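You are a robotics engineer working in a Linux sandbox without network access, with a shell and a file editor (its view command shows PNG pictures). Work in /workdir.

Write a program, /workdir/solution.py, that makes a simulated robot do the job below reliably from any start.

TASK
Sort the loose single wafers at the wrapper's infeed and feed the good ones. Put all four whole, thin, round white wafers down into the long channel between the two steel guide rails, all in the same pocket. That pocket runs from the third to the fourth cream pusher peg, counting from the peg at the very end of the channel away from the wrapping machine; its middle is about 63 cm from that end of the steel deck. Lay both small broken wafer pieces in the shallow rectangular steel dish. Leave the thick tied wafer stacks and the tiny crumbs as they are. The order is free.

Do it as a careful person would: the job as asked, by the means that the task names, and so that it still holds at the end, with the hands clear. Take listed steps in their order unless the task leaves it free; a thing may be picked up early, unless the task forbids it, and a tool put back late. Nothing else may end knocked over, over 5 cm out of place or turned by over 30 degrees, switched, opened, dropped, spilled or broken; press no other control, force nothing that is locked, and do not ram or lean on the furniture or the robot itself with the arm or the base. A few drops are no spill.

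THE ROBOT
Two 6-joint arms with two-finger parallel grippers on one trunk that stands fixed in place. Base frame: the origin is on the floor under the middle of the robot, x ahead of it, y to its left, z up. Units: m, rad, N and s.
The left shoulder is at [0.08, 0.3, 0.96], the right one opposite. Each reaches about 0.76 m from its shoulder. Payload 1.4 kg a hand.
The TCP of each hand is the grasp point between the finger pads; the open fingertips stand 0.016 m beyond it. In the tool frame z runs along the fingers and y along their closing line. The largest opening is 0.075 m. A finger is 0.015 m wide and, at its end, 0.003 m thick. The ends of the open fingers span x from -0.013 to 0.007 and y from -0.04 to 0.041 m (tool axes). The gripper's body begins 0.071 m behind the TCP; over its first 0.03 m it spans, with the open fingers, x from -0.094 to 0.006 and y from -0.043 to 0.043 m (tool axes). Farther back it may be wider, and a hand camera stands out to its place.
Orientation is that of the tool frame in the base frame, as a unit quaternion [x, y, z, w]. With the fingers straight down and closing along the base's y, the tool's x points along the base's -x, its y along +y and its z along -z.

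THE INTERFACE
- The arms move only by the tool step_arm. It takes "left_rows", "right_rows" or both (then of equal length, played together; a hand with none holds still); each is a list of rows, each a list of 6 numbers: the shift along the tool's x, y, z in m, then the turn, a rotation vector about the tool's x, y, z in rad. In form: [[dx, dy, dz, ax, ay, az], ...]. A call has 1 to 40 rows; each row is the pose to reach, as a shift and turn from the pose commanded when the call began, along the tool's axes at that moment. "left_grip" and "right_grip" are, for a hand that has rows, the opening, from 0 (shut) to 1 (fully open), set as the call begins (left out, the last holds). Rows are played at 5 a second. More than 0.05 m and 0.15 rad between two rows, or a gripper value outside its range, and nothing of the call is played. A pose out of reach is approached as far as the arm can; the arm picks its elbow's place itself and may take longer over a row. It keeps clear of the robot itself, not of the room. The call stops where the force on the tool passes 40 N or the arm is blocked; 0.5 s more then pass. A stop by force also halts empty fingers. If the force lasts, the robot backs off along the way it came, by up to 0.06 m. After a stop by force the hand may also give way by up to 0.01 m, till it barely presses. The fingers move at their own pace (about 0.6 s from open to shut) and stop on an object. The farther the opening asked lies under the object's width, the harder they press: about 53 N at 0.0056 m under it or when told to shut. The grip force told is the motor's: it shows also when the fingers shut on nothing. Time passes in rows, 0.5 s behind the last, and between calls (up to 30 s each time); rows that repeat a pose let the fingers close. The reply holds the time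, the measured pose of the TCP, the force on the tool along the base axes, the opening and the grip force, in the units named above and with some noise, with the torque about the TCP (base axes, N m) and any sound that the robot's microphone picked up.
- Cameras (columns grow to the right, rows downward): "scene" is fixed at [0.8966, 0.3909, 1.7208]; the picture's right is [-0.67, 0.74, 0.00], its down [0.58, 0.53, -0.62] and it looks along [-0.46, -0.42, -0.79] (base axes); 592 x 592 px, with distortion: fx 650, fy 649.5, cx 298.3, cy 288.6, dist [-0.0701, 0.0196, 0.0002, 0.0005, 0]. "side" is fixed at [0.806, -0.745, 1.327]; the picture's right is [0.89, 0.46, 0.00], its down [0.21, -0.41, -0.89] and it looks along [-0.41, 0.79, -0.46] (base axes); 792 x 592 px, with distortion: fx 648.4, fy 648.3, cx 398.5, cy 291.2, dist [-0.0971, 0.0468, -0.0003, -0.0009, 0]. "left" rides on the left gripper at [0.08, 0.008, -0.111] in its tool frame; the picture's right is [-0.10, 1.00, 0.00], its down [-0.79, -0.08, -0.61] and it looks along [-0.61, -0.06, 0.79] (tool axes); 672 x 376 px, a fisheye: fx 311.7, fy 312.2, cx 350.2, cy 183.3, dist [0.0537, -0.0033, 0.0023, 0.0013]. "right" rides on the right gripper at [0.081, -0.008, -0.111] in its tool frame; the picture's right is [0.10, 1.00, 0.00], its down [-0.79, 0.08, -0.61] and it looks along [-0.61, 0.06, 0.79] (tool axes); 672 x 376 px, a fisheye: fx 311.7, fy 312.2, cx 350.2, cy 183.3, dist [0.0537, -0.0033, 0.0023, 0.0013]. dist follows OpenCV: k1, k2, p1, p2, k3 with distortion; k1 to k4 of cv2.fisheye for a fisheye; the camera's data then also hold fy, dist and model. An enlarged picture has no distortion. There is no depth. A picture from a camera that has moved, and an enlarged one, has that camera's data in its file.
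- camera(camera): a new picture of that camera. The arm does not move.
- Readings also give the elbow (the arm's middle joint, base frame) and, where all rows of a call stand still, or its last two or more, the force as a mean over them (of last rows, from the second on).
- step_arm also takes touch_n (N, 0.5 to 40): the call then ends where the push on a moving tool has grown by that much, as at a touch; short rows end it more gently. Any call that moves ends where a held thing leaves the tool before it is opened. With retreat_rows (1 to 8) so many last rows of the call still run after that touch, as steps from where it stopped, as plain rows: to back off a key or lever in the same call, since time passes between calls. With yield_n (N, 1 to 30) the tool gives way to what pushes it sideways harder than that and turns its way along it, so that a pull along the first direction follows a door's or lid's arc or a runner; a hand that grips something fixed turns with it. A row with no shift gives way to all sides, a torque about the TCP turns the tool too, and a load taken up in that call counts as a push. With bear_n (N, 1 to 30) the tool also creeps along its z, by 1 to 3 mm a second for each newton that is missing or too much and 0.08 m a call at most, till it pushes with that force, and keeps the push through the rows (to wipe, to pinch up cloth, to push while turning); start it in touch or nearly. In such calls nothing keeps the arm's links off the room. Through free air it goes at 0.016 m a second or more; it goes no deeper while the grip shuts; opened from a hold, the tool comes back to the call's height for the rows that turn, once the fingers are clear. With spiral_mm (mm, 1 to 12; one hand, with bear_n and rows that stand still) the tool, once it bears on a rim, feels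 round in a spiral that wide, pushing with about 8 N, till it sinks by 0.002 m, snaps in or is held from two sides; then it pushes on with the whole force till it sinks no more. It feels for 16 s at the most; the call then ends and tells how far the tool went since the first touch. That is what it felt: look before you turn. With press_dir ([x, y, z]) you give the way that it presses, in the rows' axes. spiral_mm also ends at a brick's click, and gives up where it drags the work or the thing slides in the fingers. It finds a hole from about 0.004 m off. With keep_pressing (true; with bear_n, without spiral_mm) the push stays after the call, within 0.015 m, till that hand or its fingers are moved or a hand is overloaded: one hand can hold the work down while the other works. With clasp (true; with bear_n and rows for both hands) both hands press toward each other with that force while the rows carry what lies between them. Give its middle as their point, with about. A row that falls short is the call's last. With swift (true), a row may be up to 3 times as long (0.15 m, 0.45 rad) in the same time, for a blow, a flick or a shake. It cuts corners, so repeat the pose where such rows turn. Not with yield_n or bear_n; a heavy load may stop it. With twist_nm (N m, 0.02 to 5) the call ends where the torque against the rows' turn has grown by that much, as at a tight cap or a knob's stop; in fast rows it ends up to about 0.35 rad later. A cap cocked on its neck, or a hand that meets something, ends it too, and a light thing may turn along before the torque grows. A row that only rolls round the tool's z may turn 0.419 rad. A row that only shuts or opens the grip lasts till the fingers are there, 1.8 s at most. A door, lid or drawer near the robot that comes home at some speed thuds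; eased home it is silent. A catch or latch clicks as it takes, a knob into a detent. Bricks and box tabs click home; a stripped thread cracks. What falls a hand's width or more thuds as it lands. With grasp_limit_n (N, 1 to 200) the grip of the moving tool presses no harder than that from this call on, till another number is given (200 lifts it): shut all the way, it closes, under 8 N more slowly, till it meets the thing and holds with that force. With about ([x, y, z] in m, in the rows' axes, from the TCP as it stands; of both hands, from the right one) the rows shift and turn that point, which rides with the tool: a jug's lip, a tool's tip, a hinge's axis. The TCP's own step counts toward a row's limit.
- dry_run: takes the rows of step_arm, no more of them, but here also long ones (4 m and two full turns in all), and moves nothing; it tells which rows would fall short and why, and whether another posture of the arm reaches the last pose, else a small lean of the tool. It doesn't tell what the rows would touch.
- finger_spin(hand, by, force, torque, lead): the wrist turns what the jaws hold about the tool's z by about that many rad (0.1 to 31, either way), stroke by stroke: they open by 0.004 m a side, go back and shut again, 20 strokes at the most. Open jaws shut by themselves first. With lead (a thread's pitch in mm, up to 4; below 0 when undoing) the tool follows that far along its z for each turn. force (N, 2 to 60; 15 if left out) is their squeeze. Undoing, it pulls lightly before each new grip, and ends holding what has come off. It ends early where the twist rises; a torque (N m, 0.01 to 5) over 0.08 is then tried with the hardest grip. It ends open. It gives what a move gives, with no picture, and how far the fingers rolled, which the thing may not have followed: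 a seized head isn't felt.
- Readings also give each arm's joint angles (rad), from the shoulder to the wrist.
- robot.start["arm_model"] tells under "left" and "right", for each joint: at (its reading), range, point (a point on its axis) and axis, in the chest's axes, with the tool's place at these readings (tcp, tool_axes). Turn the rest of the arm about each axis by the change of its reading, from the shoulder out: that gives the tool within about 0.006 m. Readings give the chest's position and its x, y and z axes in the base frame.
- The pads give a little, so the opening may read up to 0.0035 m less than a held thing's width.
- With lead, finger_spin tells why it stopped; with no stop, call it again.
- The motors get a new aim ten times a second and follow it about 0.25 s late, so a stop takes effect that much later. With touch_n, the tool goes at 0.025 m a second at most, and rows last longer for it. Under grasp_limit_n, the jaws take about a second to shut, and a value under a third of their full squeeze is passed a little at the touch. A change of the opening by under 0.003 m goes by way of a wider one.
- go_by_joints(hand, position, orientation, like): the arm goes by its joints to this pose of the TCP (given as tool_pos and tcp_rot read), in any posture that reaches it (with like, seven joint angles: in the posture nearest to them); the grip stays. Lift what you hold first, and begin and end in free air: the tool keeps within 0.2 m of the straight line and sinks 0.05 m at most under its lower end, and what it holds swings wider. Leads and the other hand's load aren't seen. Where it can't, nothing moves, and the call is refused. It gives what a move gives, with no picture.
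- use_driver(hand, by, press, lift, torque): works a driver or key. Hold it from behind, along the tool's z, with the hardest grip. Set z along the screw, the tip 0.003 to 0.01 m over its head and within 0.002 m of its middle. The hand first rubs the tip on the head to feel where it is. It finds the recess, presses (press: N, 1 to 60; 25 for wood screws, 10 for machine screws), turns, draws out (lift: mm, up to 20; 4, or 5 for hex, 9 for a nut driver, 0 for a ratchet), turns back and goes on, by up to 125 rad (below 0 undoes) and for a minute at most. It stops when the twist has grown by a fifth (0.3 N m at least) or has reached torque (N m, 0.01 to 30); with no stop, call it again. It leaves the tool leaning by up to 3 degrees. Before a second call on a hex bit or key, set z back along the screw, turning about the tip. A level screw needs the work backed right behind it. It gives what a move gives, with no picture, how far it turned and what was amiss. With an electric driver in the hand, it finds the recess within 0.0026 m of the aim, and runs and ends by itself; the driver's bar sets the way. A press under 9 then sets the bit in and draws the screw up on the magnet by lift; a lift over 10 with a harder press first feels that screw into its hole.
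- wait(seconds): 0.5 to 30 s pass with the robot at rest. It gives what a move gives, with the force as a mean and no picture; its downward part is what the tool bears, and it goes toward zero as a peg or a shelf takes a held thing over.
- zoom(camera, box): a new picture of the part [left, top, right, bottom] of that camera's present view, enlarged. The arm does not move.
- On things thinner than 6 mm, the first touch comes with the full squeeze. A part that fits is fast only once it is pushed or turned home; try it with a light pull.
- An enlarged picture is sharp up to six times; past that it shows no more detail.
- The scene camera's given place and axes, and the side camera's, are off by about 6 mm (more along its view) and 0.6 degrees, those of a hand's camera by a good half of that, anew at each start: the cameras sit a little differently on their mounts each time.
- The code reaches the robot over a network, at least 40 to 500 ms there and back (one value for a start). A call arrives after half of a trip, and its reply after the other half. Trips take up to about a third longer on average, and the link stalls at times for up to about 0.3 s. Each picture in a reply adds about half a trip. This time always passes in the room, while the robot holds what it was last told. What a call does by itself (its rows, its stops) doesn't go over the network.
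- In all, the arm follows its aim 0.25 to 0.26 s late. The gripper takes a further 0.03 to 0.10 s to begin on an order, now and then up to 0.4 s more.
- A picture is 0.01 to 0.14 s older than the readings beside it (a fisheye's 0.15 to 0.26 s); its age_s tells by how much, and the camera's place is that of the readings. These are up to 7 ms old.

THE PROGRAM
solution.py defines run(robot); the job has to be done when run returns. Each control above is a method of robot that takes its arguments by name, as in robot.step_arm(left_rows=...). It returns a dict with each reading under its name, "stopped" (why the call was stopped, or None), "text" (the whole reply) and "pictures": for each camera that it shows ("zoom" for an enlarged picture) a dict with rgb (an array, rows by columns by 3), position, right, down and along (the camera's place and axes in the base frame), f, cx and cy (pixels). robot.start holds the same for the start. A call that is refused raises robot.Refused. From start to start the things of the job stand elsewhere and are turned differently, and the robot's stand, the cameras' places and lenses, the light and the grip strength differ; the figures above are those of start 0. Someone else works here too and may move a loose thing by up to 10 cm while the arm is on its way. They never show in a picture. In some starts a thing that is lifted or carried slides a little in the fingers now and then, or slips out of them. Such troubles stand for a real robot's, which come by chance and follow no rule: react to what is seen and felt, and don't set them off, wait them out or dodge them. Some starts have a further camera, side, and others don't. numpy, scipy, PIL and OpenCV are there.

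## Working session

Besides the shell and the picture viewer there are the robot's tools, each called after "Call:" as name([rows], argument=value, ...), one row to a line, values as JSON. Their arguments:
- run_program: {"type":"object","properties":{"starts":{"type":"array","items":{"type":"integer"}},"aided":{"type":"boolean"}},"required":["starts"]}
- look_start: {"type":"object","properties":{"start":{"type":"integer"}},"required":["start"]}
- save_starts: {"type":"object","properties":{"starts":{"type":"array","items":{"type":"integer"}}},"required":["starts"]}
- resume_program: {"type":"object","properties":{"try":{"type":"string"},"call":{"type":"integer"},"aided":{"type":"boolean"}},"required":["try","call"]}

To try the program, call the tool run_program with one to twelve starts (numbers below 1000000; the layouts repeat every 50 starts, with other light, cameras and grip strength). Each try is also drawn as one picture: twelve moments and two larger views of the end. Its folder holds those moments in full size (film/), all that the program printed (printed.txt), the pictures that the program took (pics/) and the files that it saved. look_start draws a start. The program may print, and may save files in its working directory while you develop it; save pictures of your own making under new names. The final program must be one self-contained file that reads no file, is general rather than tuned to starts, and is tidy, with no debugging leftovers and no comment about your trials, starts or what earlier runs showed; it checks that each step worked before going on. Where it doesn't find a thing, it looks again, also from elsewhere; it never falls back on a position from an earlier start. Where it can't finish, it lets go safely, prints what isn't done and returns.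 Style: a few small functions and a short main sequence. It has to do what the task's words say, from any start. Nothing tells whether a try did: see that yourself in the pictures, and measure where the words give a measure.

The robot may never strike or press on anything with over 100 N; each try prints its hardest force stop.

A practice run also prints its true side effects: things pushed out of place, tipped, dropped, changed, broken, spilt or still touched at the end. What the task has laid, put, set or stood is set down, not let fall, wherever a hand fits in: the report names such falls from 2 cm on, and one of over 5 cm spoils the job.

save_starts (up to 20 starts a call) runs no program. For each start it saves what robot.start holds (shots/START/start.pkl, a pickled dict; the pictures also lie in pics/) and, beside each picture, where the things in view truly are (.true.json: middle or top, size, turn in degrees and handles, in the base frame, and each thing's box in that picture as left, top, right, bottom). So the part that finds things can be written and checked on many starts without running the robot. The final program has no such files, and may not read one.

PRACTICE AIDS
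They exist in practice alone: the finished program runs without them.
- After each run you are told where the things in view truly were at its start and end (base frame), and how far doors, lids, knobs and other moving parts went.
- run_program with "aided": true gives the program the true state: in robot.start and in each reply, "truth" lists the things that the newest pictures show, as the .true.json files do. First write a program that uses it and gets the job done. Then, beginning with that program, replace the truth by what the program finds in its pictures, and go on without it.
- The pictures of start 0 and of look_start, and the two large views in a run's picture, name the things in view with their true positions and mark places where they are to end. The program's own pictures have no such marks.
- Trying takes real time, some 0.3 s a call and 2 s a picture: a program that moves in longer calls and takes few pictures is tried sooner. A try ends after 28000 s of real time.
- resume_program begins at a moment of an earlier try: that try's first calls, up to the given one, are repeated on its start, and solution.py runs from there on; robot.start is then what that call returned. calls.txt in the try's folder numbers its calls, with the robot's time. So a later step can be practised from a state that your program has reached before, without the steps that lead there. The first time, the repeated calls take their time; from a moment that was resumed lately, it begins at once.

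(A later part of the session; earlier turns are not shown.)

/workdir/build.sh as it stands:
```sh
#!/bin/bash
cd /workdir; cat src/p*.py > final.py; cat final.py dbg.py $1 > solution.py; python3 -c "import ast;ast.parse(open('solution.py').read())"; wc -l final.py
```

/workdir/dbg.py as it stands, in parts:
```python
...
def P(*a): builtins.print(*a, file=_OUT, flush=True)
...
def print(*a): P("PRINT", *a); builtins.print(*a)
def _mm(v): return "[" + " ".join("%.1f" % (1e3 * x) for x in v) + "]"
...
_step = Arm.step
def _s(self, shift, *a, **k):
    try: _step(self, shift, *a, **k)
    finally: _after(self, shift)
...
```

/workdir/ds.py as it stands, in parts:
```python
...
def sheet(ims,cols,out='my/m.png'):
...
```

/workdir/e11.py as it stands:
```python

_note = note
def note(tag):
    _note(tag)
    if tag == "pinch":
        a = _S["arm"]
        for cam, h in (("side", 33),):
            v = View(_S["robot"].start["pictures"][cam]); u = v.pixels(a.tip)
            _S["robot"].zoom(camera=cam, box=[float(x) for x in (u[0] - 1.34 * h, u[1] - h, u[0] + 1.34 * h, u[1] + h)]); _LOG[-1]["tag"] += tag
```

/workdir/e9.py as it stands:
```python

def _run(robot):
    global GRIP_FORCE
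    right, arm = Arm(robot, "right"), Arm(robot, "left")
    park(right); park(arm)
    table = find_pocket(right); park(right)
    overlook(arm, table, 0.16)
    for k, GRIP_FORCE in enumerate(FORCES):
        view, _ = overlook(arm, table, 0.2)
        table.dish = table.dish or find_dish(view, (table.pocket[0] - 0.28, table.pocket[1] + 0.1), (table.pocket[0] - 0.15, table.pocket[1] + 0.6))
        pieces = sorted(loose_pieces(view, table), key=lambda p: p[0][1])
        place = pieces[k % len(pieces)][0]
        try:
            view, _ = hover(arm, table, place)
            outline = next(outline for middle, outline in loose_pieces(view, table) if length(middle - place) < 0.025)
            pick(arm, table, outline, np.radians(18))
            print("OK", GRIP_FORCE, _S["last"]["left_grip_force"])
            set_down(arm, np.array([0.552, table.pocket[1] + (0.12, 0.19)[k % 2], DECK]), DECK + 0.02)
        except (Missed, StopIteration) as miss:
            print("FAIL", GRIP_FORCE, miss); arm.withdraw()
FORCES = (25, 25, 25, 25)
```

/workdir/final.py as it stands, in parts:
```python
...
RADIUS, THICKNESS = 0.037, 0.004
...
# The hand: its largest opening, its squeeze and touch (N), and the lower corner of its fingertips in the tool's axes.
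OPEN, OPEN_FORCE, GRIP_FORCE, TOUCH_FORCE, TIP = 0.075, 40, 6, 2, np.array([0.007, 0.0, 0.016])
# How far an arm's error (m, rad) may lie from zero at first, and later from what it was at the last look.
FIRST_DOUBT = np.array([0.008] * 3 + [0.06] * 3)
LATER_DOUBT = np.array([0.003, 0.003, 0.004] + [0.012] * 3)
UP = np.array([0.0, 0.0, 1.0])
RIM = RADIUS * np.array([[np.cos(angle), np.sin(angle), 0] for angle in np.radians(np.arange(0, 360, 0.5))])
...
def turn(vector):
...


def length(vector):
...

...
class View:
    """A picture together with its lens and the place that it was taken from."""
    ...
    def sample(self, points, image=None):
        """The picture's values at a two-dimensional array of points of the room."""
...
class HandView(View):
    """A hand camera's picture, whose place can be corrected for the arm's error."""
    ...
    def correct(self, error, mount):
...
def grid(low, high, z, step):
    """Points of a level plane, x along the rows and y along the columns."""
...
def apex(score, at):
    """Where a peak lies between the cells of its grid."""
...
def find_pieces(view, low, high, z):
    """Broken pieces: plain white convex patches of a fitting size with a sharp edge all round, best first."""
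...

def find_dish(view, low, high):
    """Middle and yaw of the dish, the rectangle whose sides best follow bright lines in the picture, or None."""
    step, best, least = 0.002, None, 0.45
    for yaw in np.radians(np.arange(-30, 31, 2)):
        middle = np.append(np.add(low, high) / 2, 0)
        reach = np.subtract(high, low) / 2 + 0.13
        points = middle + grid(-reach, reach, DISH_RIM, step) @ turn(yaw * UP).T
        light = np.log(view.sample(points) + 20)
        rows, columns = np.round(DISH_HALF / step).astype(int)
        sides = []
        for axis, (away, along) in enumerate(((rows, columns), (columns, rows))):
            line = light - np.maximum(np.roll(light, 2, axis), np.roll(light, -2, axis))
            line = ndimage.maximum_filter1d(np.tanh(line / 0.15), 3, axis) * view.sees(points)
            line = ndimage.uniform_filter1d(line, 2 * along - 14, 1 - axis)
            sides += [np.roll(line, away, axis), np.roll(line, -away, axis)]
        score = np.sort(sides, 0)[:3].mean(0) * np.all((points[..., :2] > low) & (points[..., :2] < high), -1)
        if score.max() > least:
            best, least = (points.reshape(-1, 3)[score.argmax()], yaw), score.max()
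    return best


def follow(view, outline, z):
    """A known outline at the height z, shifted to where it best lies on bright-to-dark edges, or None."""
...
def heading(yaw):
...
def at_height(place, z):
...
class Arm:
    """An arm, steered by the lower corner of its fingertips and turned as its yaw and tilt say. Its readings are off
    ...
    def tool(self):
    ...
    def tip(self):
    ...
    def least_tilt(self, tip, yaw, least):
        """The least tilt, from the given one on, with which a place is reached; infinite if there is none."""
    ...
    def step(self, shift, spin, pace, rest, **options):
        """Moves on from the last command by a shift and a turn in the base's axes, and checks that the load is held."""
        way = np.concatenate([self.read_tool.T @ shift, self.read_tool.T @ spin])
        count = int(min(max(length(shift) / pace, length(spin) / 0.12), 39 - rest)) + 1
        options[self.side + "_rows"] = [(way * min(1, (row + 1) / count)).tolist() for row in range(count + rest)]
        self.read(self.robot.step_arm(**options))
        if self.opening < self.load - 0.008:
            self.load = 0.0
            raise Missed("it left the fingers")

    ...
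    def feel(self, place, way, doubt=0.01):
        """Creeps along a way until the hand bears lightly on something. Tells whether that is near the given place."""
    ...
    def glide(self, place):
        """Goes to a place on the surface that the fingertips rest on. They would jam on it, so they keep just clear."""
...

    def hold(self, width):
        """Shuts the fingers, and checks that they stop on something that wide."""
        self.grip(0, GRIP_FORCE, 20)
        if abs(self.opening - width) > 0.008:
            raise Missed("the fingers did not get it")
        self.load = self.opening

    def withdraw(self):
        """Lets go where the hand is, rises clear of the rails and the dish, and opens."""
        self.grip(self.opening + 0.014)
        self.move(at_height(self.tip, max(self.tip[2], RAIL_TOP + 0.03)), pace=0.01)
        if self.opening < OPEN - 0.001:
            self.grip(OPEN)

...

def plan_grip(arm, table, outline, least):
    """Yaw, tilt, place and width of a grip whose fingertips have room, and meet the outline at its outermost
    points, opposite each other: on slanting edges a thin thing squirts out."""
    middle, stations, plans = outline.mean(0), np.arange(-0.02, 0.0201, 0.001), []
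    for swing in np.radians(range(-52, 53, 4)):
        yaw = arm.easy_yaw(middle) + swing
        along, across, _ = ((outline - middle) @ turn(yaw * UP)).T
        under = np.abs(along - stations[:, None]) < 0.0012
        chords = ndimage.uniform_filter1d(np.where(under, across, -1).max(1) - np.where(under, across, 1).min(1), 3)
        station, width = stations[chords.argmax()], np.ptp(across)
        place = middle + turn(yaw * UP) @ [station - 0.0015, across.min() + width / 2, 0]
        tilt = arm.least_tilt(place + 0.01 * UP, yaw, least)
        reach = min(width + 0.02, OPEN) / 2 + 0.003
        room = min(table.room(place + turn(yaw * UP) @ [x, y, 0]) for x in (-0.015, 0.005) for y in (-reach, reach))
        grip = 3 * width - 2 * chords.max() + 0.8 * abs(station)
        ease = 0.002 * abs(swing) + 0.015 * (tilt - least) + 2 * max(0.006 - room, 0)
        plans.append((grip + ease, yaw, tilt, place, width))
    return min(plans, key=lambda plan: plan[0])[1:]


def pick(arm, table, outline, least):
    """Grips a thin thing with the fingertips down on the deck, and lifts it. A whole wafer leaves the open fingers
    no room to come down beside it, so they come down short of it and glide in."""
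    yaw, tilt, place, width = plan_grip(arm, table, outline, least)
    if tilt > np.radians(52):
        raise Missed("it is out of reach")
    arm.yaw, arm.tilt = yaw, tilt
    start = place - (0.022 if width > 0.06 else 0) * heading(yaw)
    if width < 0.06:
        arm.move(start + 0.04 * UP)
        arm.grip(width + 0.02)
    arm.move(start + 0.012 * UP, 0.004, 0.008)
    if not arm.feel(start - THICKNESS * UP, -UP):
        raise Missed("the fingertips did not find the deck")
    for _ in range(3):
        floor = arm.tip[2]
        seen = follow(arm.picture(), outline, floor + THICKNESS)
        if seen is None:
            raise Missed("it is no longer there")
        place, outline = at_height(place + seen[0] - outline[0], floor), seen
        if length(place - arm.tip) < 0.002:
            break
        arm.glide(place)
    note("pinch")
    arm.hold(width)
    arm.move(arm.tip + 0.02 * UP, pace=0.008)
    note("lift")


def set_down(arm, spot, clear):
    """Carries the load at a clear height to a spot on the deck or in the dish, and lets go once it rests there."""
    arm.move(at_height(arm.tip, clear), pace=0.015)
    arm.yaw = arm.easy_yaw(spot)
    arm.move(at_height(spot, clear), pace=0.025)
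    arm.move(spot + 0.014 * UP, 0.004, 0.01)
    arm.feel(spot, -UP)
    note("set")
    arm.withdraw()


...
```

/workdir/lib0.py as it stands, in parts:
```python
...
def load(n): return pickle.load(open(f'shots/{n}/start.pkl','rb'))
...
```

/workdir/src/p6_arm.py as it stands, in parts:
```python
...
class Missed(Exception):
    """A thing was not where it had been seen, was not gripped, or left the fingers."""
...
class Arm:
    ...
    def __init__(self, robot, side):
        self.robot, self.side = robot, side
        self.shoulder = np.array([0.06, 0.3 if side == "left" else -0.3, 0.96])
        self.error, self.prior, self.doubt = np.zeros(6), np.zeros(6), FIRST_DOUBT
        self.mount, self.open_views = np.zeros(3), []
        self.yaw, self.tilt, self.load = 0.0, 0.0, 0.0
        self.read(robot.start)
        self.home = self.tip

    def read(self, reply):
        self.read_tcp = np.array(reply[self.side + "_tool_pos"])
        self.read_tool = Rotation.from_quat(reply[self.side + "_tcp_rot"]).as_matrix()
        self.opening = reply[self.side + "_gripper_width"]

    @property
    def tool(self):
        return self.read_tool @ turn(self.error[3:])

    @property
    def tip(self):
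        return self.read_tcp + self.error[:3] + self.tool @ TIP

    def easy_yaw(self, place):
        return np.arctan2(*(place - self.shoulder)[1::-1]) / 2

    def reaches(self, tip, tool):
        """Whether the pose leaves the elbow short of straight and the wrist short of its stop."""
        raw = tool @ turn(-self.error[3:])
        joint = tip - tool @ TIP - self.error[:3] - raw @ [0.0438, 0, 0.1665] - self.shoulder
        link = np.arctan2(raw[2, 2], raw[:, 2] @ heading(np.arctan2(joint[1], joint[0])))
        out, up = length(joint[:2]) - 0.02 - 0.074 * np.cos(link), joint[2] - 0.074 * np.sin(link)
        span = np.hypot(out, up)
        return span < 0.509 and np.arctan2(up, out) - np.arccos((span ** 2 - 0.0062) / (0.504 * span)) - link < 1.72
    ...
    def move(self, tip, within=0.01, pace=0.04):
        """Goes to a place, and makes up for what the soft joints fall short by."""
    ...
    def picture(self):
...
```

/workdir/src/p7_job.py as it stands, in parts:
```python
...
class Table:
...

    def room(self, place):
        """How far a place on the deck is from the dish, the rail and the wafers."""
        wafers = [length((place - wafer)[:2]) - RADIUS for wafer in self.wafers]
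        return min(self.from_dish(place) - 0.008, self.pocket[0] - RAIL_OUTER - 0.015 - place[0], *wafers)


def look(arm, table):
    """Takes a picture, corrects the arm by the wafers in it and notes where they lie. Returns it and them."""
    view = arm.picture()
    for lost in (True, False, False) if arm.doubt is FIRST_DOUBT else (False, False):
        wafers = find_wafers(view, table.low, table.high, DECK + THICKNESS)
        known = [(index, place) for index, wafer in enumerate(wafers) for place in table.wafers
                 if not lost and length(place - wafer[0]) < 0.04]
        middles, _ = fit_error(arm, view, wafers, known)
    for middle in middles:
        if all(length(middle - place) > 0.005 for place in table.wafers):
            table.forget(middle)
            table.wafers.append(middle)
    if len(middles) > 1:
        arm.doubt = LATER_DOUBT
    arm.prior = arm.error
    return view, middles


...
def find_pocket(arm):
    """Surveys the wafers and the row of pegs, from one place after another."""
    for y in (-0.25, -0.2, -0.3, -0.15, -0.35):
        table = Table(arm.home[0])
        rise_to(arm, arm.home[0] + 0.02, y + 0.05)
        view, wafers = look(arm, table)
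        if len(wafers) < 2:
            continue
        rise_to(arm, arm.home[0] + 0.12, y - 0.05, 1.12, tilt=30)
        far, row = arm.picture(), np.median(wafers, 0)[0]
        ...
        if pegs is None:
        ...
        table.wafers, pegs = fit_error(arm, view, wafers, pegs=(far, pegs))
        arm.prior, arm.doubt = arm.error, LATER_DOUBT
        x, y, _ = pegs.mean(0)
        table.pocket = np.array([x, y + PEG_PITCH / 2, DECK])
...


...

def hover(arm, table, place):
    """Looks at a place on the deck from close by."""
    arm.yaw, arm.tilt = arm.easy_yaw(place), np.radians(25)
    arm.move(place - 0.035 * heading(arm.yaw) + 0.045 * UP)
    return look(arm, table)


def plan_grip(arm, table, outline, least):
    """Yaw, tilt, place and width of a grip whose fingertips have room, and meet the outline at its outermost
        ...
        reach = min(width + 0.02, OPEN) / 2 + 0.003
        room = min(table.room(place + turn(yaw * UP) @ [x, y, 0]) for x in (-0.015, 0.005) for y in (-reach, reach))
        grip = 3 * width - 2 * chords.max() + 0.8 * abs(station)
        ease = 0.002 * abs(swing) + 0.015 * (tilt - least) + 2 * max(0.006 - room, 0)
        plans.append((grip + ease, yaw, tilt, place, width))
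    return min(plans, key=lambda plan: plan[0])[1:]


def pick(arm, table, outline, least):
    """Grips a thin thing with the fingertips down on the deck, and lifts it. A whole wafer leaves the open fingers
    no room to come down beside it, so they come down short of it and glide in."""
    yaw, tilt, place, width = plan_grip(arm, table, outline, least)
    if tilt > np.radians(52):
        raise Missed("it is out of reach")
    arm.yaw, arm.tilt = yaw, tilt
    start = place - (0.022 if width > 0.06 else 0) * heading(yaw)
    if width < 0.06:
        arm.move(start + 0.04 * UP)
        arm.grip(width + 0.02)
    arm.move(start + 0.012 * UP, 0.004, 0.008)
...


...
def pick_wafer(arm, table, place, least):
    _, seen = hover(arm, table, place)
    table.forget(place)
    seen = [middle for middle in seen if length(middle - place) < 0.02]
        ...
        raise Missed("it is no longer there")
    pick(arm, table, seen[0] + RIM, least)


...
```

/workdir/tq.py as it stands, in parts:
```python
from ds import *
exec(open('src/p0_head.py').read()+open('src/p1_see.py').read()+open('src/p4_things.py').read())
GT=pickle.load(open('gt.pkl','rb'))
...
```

```bash
cd /workdir; python3 - <<'E'
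p='src/p6_arm.py'; s=open(p).read()
s=s.replace('''        self.mount, self.open_views = np.zeros(3), []
''','''        self.mount, self.open_views, self.learnt_twist = np.zeros(3), [], np.inf
''').replace('''    def easy_yaw(self, place):
        return np.arctan2(*(place - self.shoulder)[1::-1]) / 2
''','''    @property
    def twist(self):
        """How far the hand is turned out of the arm's plane. The error changes with it."""
        return self.yaw - self.bearing(self.tip)

    def bearing(self, place):
        return np.arctan2(*(place - self.shoulder)[1::-1])

    def easy_yaw(self, place):
        return self.bearing(place) / 2
''')
open(p,'w').write(s)
p='src/p7_job.py'; s=open(p).read()
s=s.replace('''    view = arm.picture()
    for lost in (True, False, False) if arm.doubt is FIRST_DOUBT else (False, False):
''','''    view, change = arm.picture(), min(abs(arm.twist - arm.learnt_twist), 1)
    arm.doubt = LATER_DOUBT + change * (FIRST_DOUBT - LATER_DOUBT)
    for lost in (True, False, False) if change > 0.5 else (False, False):
''').replace('''        arm.doubt = LATER_DOUBT
    arm.prior = arm.error
''','''        arm.learnt_twist = arm.twist
    arm.prior = arm.error
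''').replace("        arm.prior, arm.doubt = arm.error, LATER_DOUBT\n","        arm.prior = arm.error\n")
s=s.replace('''    def room(self, place):
        """How far a place on the deck is from the dish, the rail and the wafers."""
        wafers = [length((place - wafer)[:2]) - RADIUS for wafer in self.wafers]
''','''    def room(self, place, own):
        """How far a place on the deck is from the dish, the rail and the wafers, but for the one to be picked."""
        wafers = [length((place - wafer)[:2]) - RADIUS for wafer in self.wafers if length(wafer - own) > 0.02]
''').replace('''        room = min(table.room(place + turn(yaw * UP) @ [x, y, 0]) for x in (-0.015, 0.005) for y in (-reach, reach))
''','''        corners = [place + turn(yaw * UP) @ [x, y, 0] for x in (-0.015, 0.005) for y in (-reach, reach)]
        room = min(table.room(corner, middle) for corner in corners)
''')
s=s.replace('''def hover(arm, table, place):
    """Looks at a place on the deck from close by."""
    arm.yaw, arm.tilt = arm.easy_yaw(place), np.radians(25)
''','''def hover(arm, table, place, yaw):
    """Looks at a place on the deck from close by."""
    arm.yaw, arm.tilt = yaw, np.radians(25)
''')
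s=s.replace('''def pick(arm, table, outline, least):''','''def rehearse(arm, table, yaw, tilt, place):
    """Learns the arm's error for a grip, from a look at the wafers with the wrist turned just as far."""
    twist = yaw - arm.bearing(place)
    if table.wafers and abs(twist - arm.learnt_twist) > 0.15:
        stand = np.array([table.pocket[0] - 0.36, max(wafer[1] for wafer in table.wafers) + 0.05 - 0.07 * twist, 1.0])
        arm.yaw, arm.tilt = arm.bearing(stand) + twist, tilt
        arm.move(stand)
        look(arm, table)


def pick(arm, outline, yaw, tilt, place, width):''').replace('''    yaw, tilt, place, width = plan_grip(arm, table, outline, least)
    if tilt > np.radians(52):
        raise Missed("it is out of reach")
''','').replace('''    return min(plans, key=lambda plan: plan[0])[1:]


def rehearse''','''    _, yaw, tilt, place, width = min(plans, key=lambda plan: plan[0])
    if tilt > np.radians(52):
        raise Missed("it is out of reach")
    return yaw, tilt, place, width


def rehearse''')
s=s.replace("    view, _ = hover(arm, table, place)\n","    view, _ = hover(arm, table, place, arm.easy_yaw(place))\n")
s=s.replace('''    pick(arm, table, outline, np.radians(18))
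''','''    plan = plan_grip(arm, table, outline, np.radians(18))
    rehearse(arm, table, *plan[:3])
    pick(arm, outline, *plan)
''')
s=s.replace("    _, seen = hover(arm, table, place)\n","    _, seen = hover(arm, table, place, plan_grip(arm, table, place + RIM, least)[0])\n")
s=s.replace("    pick(arm, table, seen[0] + RIM, least)\n","    pick(arm, seen[0] + RIM, *plan_grip(arm, table, seen[0] + RIM, least))\n")
s=s.replace('''        arm.move(start + 0.04 * UP)
''','''        arm.move(start + 0.045 * UP)
''')
open(p,'w').write(s)
p='e9.py'; s=open(p).read()
s=s.replace("hover(arm, table, place)","hover(arm, table, place, arm.easy_yaw(place))").replace("            pick(arm, table, outline, np.radians(18))\n","            plan = plan_grip(arm, table, outline, np.radians(18)); rehearse(arm, table, *plan[:3]); pick(arm, outline, *plan)\n").replace("(25, 25, 25, 25)","(8, 8, 8, 8, 25, 25)")
open(p,'w').write(s)
E
cat e9.py e11.py > e12.py; ./build.sh e12.py; cat > tz.py <<'E'
from ds import *
import sys
L=[e for d in sys.argv[1:] for e in pickle.load(open(f'runs/{d}/log.pkl','rb'))['log']]
sheet([cv2.resize(255*(e['pic']['rgb']/255.)**0.6,None,fx=.55,fy=.55,interpolation=cv2.INTER_AREA)[30:290,50:390] for e in L if 'pinch' in e['tag']],3)
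E
```

```text
802 final.py
```

Call:
run_program(starts=[6], aided=true)

```text
start 6: the program ran to its end; ended at 506 s after 289 calls; force stops 0; side effects: none; picture: runs/027_start6/film.png
truly, at the start (base frame, m): broken wafer middle [0.544, 0.039, 0.882], turned 79.0 degrees; wafer dish top [0.56, 0.305, 0.883], turned -88.0 degrees; broken wafer middle [0.546, 0.108, 0.882], turned 106.0 degrees; single sago wafer middle [0.555, -0.04, 0.882], turned 90.0 degrees; tail feed pocket top [0.75, -0.073, 0.88], turned 90.0 degrees; single sago wafer middle [0.555, -0.13, 0.882], turned 90.0 degrees; single sago wafer middle [0.555, -0.22, 0.882], turned 90.0 degrees; single sago wafer middle [0.555, -0.31, 0.882], turned 90.0 degrees; steel wafer dish middle [0.56, 0.305, 0.892], turned -88.0 degrees; medium tied wafer stack middle [0.55, 0.6, 0.917], turned 90.0 degrees; fanned tied wafer stack middle [0.75, 0.304, 0.916], turned 90.0 degrees; chain pusher middle [0.75, -0.395, 0.882], slid to -0.0 (shut -0.104, open 0.004); chain pusher middle [0.75, -0.18, 0.882], slid to -0.0 (shut -0.104, open 0.004); chain pusher middle [0.75, 0.465, 0.882], slid to -0.0 (shut -0.104, open 0.004); long tied wafer stack middle [0.75, 0.517, 0.916], turned 90.0 degrees; sliding guide rail middle [0.823, 0.287, 0.903], slid to 0.0 (shut 0.0, open 0.03)
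truly, at the end (base frame, m): broken wafer middle [0.553, 0.043, 0.882], turned 79.0 degrees; wafer dish top [0.56, 0.305, 0.883], turned -88.0 degrees; broken wafer middle [0.558, 0.121, 0.882], turned 21.0 degrees; single sago wafer middle [0.555, -0.04, 0.882], turned 90.0 degrees; tail feed pocket top [0.75, -0.073, 0.88], turned 90.0 degrees; single sago wafer middle [0.555, -0.13, 0.882], turned 90.0 degrees; single sago wafer middle [0.555, -0.22, 0.882], turned 90.0 degrees; single sago wafer middle [0.555, -0.31, 0.882], turned 90.0 degrees; steel wafer dish middle [0.56, 0.305, 0.892], turned -88.0 degrees; chain pusher middle [0.75, 0.035, 0.882], slid to -0.0 (shut -0.104, open 0.004); chain pusher middle [0.75, 0.25, 0.882], slid to -0.0 (shut -0.104, open 0.004); fanned tied wafer stack middle [0.75, 0.304, 0.916], turned 90.0 degrees; sliding guide rail middle [0.823, 0.287, 0.903], slid to 0.0 (shut 0.0, open 0.03); chain pusher middle [0.75, -0.18, 0.882], slid to -0.0 (shut -0.104, open 0.004); chain pusher middle [0.75, 0.465, 0.882], slid to -0.0 (shut -0.104, open 0.004); chain pusher middle [0.75, -0.395, 0.882], slid to -0.0 (shut -0.104, open 0.004)
truly, parts that move: chain pusher slides from -104 (shut) to 4 (open) mm: -0 at the start, -0 to -0 on the way, -0 at the end; sliding guide rail slides from 0 (shut) to 30 (open) mm: 0 at the start, 0 to 0 on the way, 0 at the end
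FAIL 8 the fingers did not get it
FAIL 8 the fingers did not get it
FAIL 8 the fingers did not get it
OK 8 10.2
OK 25 25.3
OK 25 24.2
```

```bash
cd /workdir; python3 pz.py 027; grep "LOOK l" runs/027_start6/out.txt | sed -E 's/mount\[[^]]*\]//; s/\([0-9.]*s\)//' | cut -c1-150 | head -12; python3 tz.py 027_start6
```

```text
t6 39 n13 floor 881.1 dz 0.2 0.1 ('34', '-0.1') 0.4 F 4 -3 4 > 3 0 4  w0.0 b[2.8 12.0 0.7] t0 b[21.5 28.1 0.8] t0
t6 87 n26 floor 881.7 dz 0.9 0.6 ('29', '-0.5') -0.5 F 4 -2 4 > -3 1 2  w0.0 b[22.6 -43.2 -0.6] t0 b[22.0 -43.4 -0.3] t0
t6 118 n7 floor 881.0 dz 0.4 -0.2 ('39', '-0.2') 0.0 F 2 -1 4 > -5 3 2  w0.0 b[-1.7 2.5 0.6] t0 b[40.7 24.4 1.2] t0
t6 154 n14 floor 880.9 dz 0.5 0.7 ('31', '0.2') 0.1 F 6 -2 4 > -5 2 1  w30.5 b[3.9 7.4 0.6] t0 b[-1.3 8.0 1.4] t0
t6 209 n26 floor 881.3 dz 0.0 -0.3 ('38', '0.1') -0.3 F 6 -3 6 > 1 1 3  w31.3 b[-4.8 5.1 0.7] t0 b[-6.6 6.7 2.0] t2
t6 275 n34 floor 880.5 dz 0.4 0.2 ('22', '-0.5') 0.3 F 4 -1 4 > 3 -1 3  w30.5 b[4.8 7.8 1.1] t0 b[4.8 10.3 1.3] t0
  9 LOOK l overlook<_run err[-1.3 -10.1 6.2] [ 0.4 -3.2 -2.5]  seen [555.7 -312.8] [555.5 -222.9] [555.2 -43.1] [555.3 -133.0] 
 11 LOOK l overlook<_run err[-2.3 -10.8 6.2] [-0.1 -3.4 -2.3]  seen [555.5 -222.8] [555.8 -312.7] [555.4 -133.2] [555.2 -43.1] 
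 13 LOOK l hover<_run err[-2.7 -9.4 6.1] [-1.1 -3.2 -2.4]  seen [555.5 -222.8] [555.7 -312.2] [555.6 -133.6] 
 15 LOOK l rehearse<_run err[-5.1 -13.5 5.8] [ 0.9 -2.9 -2.9]  seen [555.2 -133.2] [555.6 -222.8] [555.2 -43.1] [555.8 -312.7] 
 45 LOOK l overlook<_run err[-2.6 -12.8 6.4] [-0.3 -3.3 -2.5]  seen [555.9 -312.1] [555.6 -222.8] [555.2 -133.5] [554.8 -43.6] 
 48 LOOK l hover<_run err[-3.9 -10.9 7.1] [-1.3 -3.2 -2.1]  seen [555.4 -222.0] [555.5 -133.4] [555.0 -44.0] 
 50 LOOK l rehearse<_run err[-4.8 -13.7 5.8] [ 1.5 -2.2 -3.3]  seen [555.5 -222.8] [555.1 -43.2] [555.1 -133.0] [555.9 -312.8] 
 93 LOOK l overlook<_run err[-3.4 -12.4 7.0] [-0.3 -3.3 -2.5]  seen [555.5 -222.8] [555.9 -312.4] [555.4 -133.4] [554.9 -43.5] 
 96 LOOK l hover<_run err[-5.0 -11.1 5.2] [-1.1 -3.3 -2.1]  seen [555.4 -222.2] [555.6 -133.5] [555.0 -43.7] 
 99 LOOK l rehearse<_run err[-4.4 -12.9 6.5] [ 1.  -2.6 -3.2]  seen [555.2 -133.1] [555.0 -43.1] [555.6 -222.8] [555.9 -312.9] 
124 LOOK l overlook<_run err[-3.3 -12.1 6.7] [-0.3 -3.4 -2.5]  seen [555.5 -222.9] [556.0 -312.5] [555.3 -133.4] [554.9 -43.3] 
127 LOOK l hover<_run err[-4.1 -10.0 7.1] [-1.4 -3.2 -2.1]  seen [555.0 -43.9] [555.5 -133.4] [555.4 -222.1] 
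```

View /workdir/my/m.png

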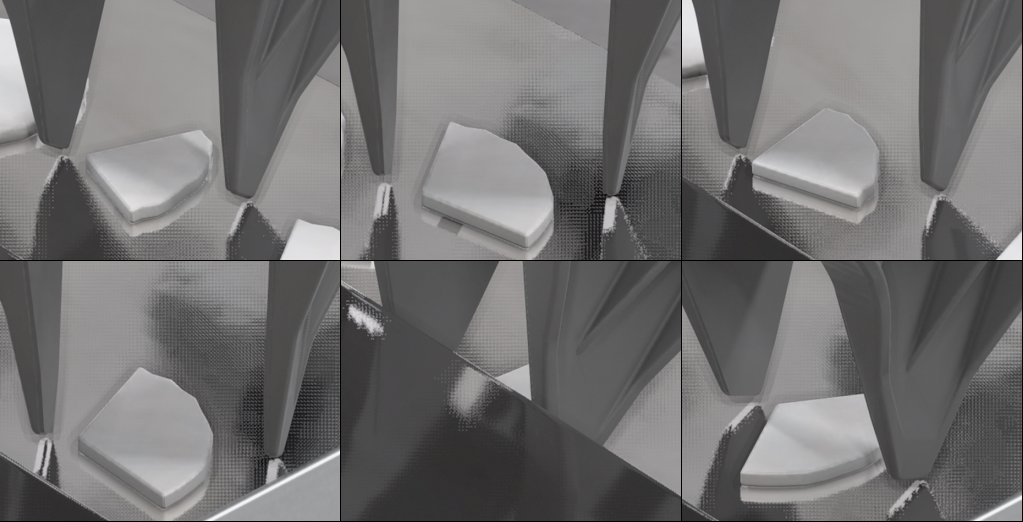

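```bash
cd /workdir; cat > tz2.py <<'E'
from ds import *
import sys
exec(open('final.py').read())
ims=[]
for d in sys.argv[1:]:
  L=pickle.load(open(f'runs/{d}/log.pkl','rb'))['log']
  for i,e in enumerate(L):
    if 'pinch' not in e['tag']: continue
    h=L[i-1]; tool=h['R']@turn(h['error'][3:]); tip=h['p']+h['error'][:3]+tool@TIP
    yaw=np.arctan2(-tool[0,1],tool[1,1]); Rz=turn(yaw*UP)
    v=View(e['pic']); ray=v.axes@[(396-e['pic']['cx'])/e['pic']['f'],(294-e['pic']['cy'])/e['pic']['f'],1]; c=v.origin+ray*(.88-v.origin[2])/ray[2]
    g=c+grid((-.03,-.04),(.045,.04),0,.0002)@Rz.T; im=255*(np.clip(v.sample(g,v.rgb),0,255)/255)**.6
    im=im[::-1,::-1].astype(np.uint8).copy()
    for k in range(0,im.shape[0],25): im[k,::4]=(255,0,0)
    cv2.putText(im,e['tag'],(3,14),0,0.5,(255,255,0),1); ims.append(im)
sheet(ims,3)
E
python3 tz2.py 027_start6
```

```text
(no output)
```

View /workdir/my/m.png

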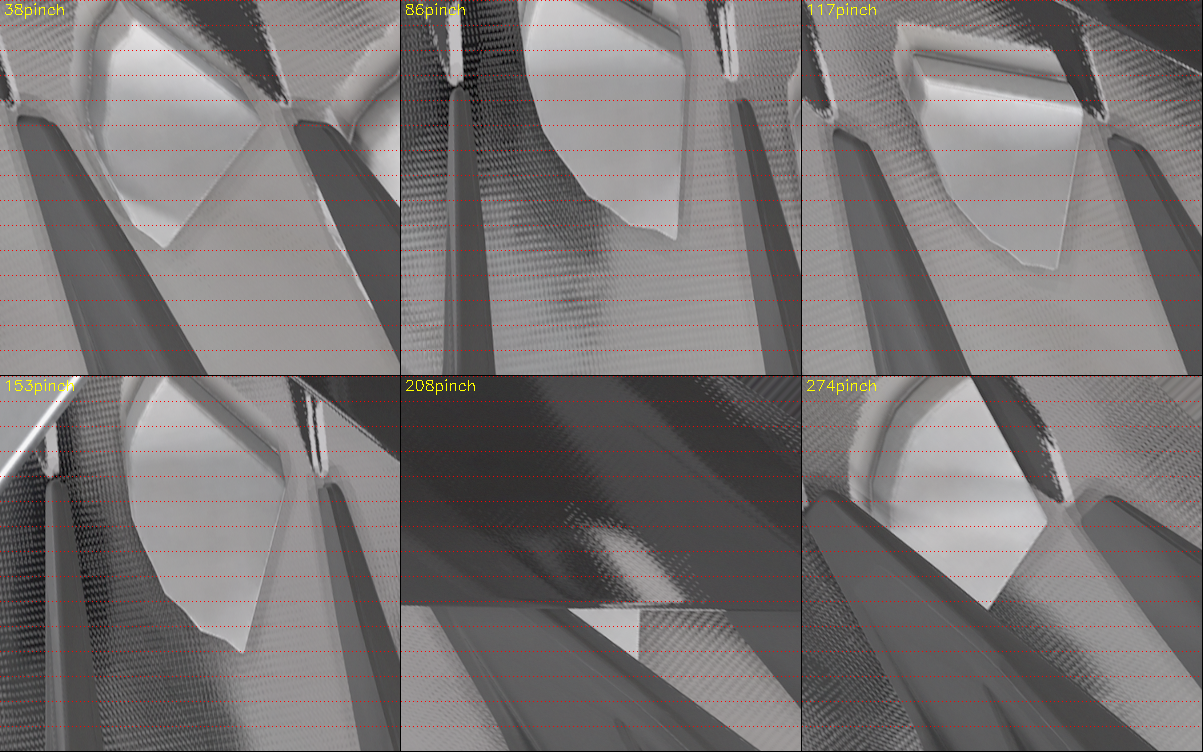

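```bash
cd /workdir; cat > dr.py <<'E'
import sys,re,glob,numpy as np
for d in sorted(glob.glob(f'runs/{sys.argv[1]}_*')):
    L=[l for l in open(d+'/out.txt').read().split('\n') if re.match(r'\d+ [lr] ',l)]
    p=lambda s:np.array(re.search(r'\] \[(\S+ \S+ \S+)\]',s).group(1).split(),float); o=[]; n=0
    for i,l in enumerate(L[:-1]):
        n=n+1 if 'glide<' in l else 0
        if 'glide<' in l and 'feel<' in L[i+1]:
            j=i+1
            while 'feel<' in L[j+1]: j+=1
            y=np.radians(float(re.search(r' y(-?\d+) ',l).group(1))); e=p(L[j])-p(l)
            o.append('n%d(%.1f %.1f %.1f)'%(n,e[0]*np.cos(y)+e[1]*np.sin(y),-e[0]*np.sin(y)+e[1]*np.cos(y),e[2]))
    print(d,' '.join(o))
E
python3 dr.py 027; python3 dr.py 023 | cut -c1-900; sed -n '/^5[2-9] /,/^87 /p' runs/027_start6/out.txt | sed -E 's/ w5.*//; s/<pick//' | head -36
```

```text
runs/027_start6 n7(0.3 -0.4 -2.3) n3(-0.2 0.4 -0.2) n6(0.2 0.6 -0.3) n17(-1.1 -0.1 -0.8) n5(0.0 0.3 -1.0) n8(0.6 0.6 -0.3) n3(-0.2 0.5 -0.7) n8(-0.3 0.5 -0.8) n6(-0.4 0.6 -1.0) n7(-0.2 0.3 -0.3) n11(1.0 -0.0 -0.4) n13(-0.3 0.2 -2.5) n5(1.0 -0.8 -1.3)
runs/023_start4 n9(-2.5 1.2 -1.5) n5(0.3 -0.5 -0.3) n10(-0.1 0.1 -0.1) n5(-0.5 0.8 -1.5) n4(0.8 -1.0 -1.9) n9(0.3 -0.6 -3.5) n6(-0.2 0.3 -0.5) n5(-0.1 0.1 -0.7) n9(-0.2 0.3 -0.2) n5(-0.6 0.7 -4.9) n14(-0.6 0.5 -0.3) n24(-0.4 0.2 -4.1) n8(0.2 -1.1 -2.6) n12(-0.3 0.4 -1.0) n5(-0.6 0.2 -0.4) n4(0.0 0.1 -0.3) n3(0.1 -0.1 -7.4) n7(2.3 -0.1 -1.9) n8(2.2 0.6 -1.6) n9(1.6 0.3 -2.2) n8(1.0 0.0 -1.8)
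runs/023_start5 n5(-0.1 1.3 -0.6) n7(0.0 0.0 -0.5) n3(-0.2 0.8 -2.3) n10(1.9 0.7 -3.7) n5(2.6 2.5 -1.0) n9(3.0 1.2 -2.6) n11(2.7 0.5 -2.9) n9(1.5 -0.4 -2.5)
runs/023_start6 n5(-0.3 0.9 -3.0) n4(0.6 -1.3 -2.4) n9(-0.3 0.8 -1.7) n10(-0.3 -0.4 -4.0) n7(0.3 0.7 -0.9) n17(1.2 -0.4 -3.5) n5(-0.2 0.2 -0.3) n14(0.3 0.0 -5.1) n14(1.6 -0.2 -5.9) n4(1.3 -0.4 -0.4) n8(-0.5 -0.3 -0.7) n14(4.0 -1.0 -4.9) n7(-0.3 0.1 -0.5) n9(-0.3 0.0 -0.5) n7(-0.1 -0.2 -2.0) n6(2.7 0.2 -0.8) n11(1.9 0.2 -2.5) n8(0.0 0.1 -0.4) n13(1.5 -0.1 -3.1) n7(0.0 0.0 -0.5)
52 l grip by[0 0 0] [547.2 108.3 927.4] y41 t39 r0.0
53 l move by[1 -1 -31] [547.3 104.3 903.1] y41 t33 r-0.5
54 l move by[0 2 -7] [547.2 108.0 895.9] y41 t33 r-0.2
55 l feel by[0 0 0] [546.8 107.9 881.8] y41 t33 r0.0
56 l feel by[0 0 0] [546.7 107.9 881.7] y41 t33 r-0.2
58 l glide by[1 0 5] [547.2 107.5 882.4] y41 t30 r0.4
59 l glide by[-3 -2 1] [547.0 107.2 882.6] y41 t30 r-0.0
60 l glide by[-3 -2 1] [546.9 106.4 882.5] y41 t30 r-0.4
61 l glide by[-3 -2 1] [544.3 103.9 882.6] y41 t29 r-0.1
62 l glide by[-3 -1 1] [543.7 103.3 883.0] y41 t29 r-0.2
63 l glide by[-2 0 1] [542.3 102.8 883.1] y41 t28 r-0.1
64 l feel<glide by[0 0 0] [542.1 103.4 882.8] y41 t29 r-0.4
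66 l glide by[0 0 5] [541.6 103.5 883.0] y41 t29 r-0.3
67 l glide by[0 0 2] [537.5 104.0 883.2] y41 t28 r0.8
68 l glide by[0 0 1] [537.3 103.9 883.1] y41 t28 r0.7
69 l glide by[0 0 2] [537.3 104.5 883.0] y41 t28 r0.3
70 l glide by[0 0 2] [537.3 104.6 883.0] y41 t27 r0.1
71 l glide by[0 0 2] [537.0 104.5 883.0] y41 t27 r0.0
72 l glide by[0 0 2] [536.4 103.6 883.2] y41 t27 r0.1
73 l glide by[0 0 1] [536.0 103.2 883.2] y41 t27 r0.0
74 l glide by[0 0 1] [534.8 103.6 883.3] y41 t27 r-0.0
75 l glide by[0 0 1] [532.8 104.2 884.8] y41 t27 r0.4
76 l glide by[3 -2 0] [534.5 100.6 889.8] y41 t27 r-0.4
77 l glide by[0 0 -5] [534.7 99.6 887.2] y41 t27 r-0.4
78 l glide by[0 0 -3] [535.6 99.3 887.2] y41 t28 r-0.6
79 l glide by[0 0 -3] [536.8 98.5 884.9] y41 t27 r0.0
80 l glide by[2 1 0] [538.0 99.7 883.1] y41 t28 r0.2
81 l glide by[0 0 2] [538.1 100.2 883.6] y41 t28 r0.3
82 l glide by[1 -1 1] [540.2 100.0 883.4] y41 t29 r-0.2
83 l feel<glide by[0 0 0] [539.4 99.1 882.7] y41 t29 r-0.4
84 l feel<glide by[0 0 0] [539.4 99.2 882.6] y41 t29 r-0.5
NOTE pinch b[22.6 -43.2 -0.6] t0 b[6.6 8.8 -0.6] t0 tip [539.4 99.2 882.6]
87 l grip<hold by[0 0 0] [540.0 99.4 882.3] y41 t29 r-0.5 w0.0 F[-3 1 2] b[22.0 -43.4 -0.3] t0 b[26.0 38.6 -0.3] t0  
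```

```bash
cd /workdir; python3 - <<'E'
p='src/p7_job.py'; s=open(p).read()
a=s.index('def plan_grip('); b=s.index('def rehearse(')
s=s[:a]+'''def plan_grip(arm, table, outline, through, least):
    """Yaw, tilt, place and width of a grip with room for the fingertips, on a line through a wafer's middle or a
    piece's apex. It has to meet the outline at its outermost points: on slanting edges a thin thing squirts out."""
    middle, plans = outline.mean(0), []
    for swing in np.radians(range(-56, 57, 4)):
        yaw = arm.easy_yaw(middle) + swing
        along, across, _ = ((outline - through) @ turn(yaw * UP)).T
        width, chord = np.ptp(across), np.ptp(across[np.abs(along) < 0.0012])
        place = through + turn(yaw * UP) @ [-0.001, across.min() + width / 2, 0]
        tilt = arm.least_tilt(place + 0.015 * UP, yaw, least)
        reach = min(width + 0.02, OPEN) / 2 + 0.003
        corners = [place + turn(yaw * UP) @ [x, y, 0] for x in (-0.015, 0.005) for y in (-reach, reach)]
        room = min(table.room(corner, middle) for corner in corners)
        grip = 2 * (width - chord) + 70 * along.mean() ** 2
        ease = 0.003 * abs(swing) + 0.015 * (tilt - least) + 2 * max(0.006 - room, 0)
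        plans.append((grip + ease, yaw, tilt, place, width))
    _, yaw, tilt, place, width = min(plans, key=lambda plan: plan[0])
    if tilt > np.radians(52):
        raise Missed("it is out of reach")
    return yaw, tilt, place, width


'''+s[b:]
a=s.index('    arm.yaw, arm.tilt = yaw, tilt\n    start ='); b=s.index('def set_down(')
s=s[:a]+'''    arm.yaw, arm.tilt = yaw, min(arm.least_tilt(place + 0.015 * UP, yaw, tilt), tilt + 0.15)
    start = place - (0.022 if width > 0.06 else 0) * heading(yaw)
    if width < 0.06:
        arm.move(start + 0.045 * UP)
        arm.grip(width + 0.02)
    arm.move(start + 0.012 * UP, 0.004, 0.008)
    if not arm.feel(start - THICKNESS * UP, -UP):
        raise Missed("the fingertips did not find the deck")
    for _ in range(5):
        seen = follow(arm.picture(), outline, arm.tip[2] - TIP_ROUNDING + THICKNESS)
        if seen is None:
            raise Missed("it is no longer there")
        place, outline = at_height(place + seen[0] - outline[0], arm.tip[2]), seen
        if length((place - arm.tip) @ turn(yaw * UP) / [0.0015, 0.003, 1]) < 1:
            break
        arm.glide(place)
    note("pinch", place)
    arm.hold(width)
    arm.move(arm.tip + 0.02 * UP, pace=0.008)
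    note("lift")


'''+s[b:]
s=s.replace("plan_grip(arm, table, outline, np.radians(18))","plan_grip(arm, table, outline, find_apex(outline), np.radians(18))")
s=s.replace("plan_grip(arm, table, place + RIM, least)","plan_grip(arm, table, place + RIM, place, least)").replace("plan_grip(arm, table, seen[0] + RIM, least)","plan_grip(arm, table, seen[0] + RIM, seen[0], least)")
open(p,'w').write(s)
p='src/p4_things.py'; s=open(p).read()
s=s.replace('''def find_dish(''','''def find_apex(outline):
    """Where a piece's two straight edges meet: the corner from which the most of its outline is equally far."""
    spans = length(outline[:, None] - outline)
    corner = outline[(spans > spans.max(1, keepdims=True) - 0.005).sum(1).argmax()]
    return outline[np.argsort(outline @ (corner - outline.mean(0)))[-3:]].mean(0)


def find_dish(''')
open(p,'w').write(s)
p='src/p0_head.py'; s=open(p).read()
s=s.replace("OPEN, OPEN_FORCE, GRIP_FORCE, TOUCH_FORCE, TIP = 0.075, 40, 6, 2, np.array([0.007, 0.0, 0.016])","OPEN, OPEN_FORCE, GRIP_FORCE, TOUCH_FORCE = 0.075, 40, 12, 2\nTIP, TIP_ROUNDING = np.array([0.007, 0.0, 0.016]), 0.001")
open(p,'w').write(s)
p='src/p6_arm.py'; s=open(p).read()
s=s.replace("if self.opening < self.load - 0.008:","if self.opening < self.load:")
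a=s.index('    def hold('); b=s.index('    def withdraw(')
s=s[:a]+'''    def hold(self, width):
        """Closes to somewhat under a width, so that a miss pushes nothing far, and checks that the fingers stop short."""
        self.grip(width - 0.009, GRIP_FORCE, 12)
        if not width - 0.005 < self.opening < width + 0.005:
            raise Missed("the fingers did not get it")
        self.load = width - 0.0075

'''+s[b:]
open(p,'w').write(s)
p='dbg.py'; s=open(p).read()
s=s.replace("def note(tag):","def note(tag, place=None):\n    if place is not None: P('AIM', _mm((place - _S['arm'].tip) @ turn(_S['arm'].yaw * UP)))").replace('''def _s(self''','''_hold = Arm.hold
def _h(self, width): P("WIDTH %.1f" % (1e3 * width)); _hold(self, width)
Arm.hold = _h
def _s(self''')
open(p,'w').write(s)
p='e9.py'; s=open(p).read()
s=s.replace("outline, np.radians(18))","outline, find_apex(outline), np.radians(18))").replace("(8, 8, 8, 8, 25, 25)","(12, 12, 12, 12, 12, 12)")
open(p,'w').write(s)
p='e11.py'; s=open(p).read()
s=s.replace("def note(tag):\n    _note(tag)","def note(tag, place=None):\n    _note(tag, place)")
open(p,'w').write(s)
E
cat > pz.py <<'E'
import sys,re,glob
for d in sorted(glob.glob(f'runs/{sys.argv[1]}_*')):
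    L=open(d+'/out.txt').read().split('\n'); o=[]
    for i,l in enumerate(L):
        if l.startswith('NOTE pinch'):
            g=L[i+2]; k=i-2
            while not re.match(r'\d+ ',L[k]): k-=1
            j=k
            while 'move<pick' not in L[j]: j-=1
            z=lambda s:float(re.search(r'\] \[\S+ \S+ (\S+)\]',s).group(1))
            w=float(re.search(r' w([\d.]+)',g).group(1)); W=float(L[i+1].split()[1]); bad=any(x.startswith('PRINT') and 'OK' not in x for x in L[i+3:i+5])
            if W<60 or bad or len(sys.argv)>2: o.append('%s%s n%d %s aim%s w%.0f%+.1f dz%.1f'%('MISS ' if bad else '',g.split()[0],k-j,re.search(r'y\S+ t\d+',g).group(0),L[i-1][4:].rsplit(' ',1)[0]+']',W,w-W,z(g)-z(L[k])))
    print(d[5:],' | '.join(o))
E
cat e9.py e11.py > e12.py; ./build.sh e12.py; python3 - <<'E'
from ds import *
exec(open('final.py').read())
ims=[]
for d in ('020_start4','020_start6','020_start7','020_start24','023_start4','023_start5','027_start6'):
  for e in pickle.load(open('runs/'+d+'/log.pkl','rb'))['log']:
    if not e['where'].startswith('look') or e['cam']!='left' or e['p'][2]>.97: continue
    v=HandView(e['pic'],e['p'],e['R']).correct(e['error'],e['mount'])
    for c,o in find_pieces(v,e['p'][:2]-[.02,.03],e['p'][:2]+[.09,.04],.884)[:1]:
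        g=grid(c[:2]-.036,c[:2]+.036,.884,.0006); im=np.clip(v.sample(g,v.rgb),0,255).astype(np.uint8)
        px=lambda p:tuple(int(x) for x in ((p-c)[1::-1]+.036)/.0006)
        for p in o[::3]: cv2.circle(im,px(p),0,(255,0,0),-1)
        cv2.circle(im,px(find_apex(o)),3,(0,0,255),-1); ims.append(im[::-1,::-1])
sheet(ims[:33],11)
E
```

```text
807 final.py
```

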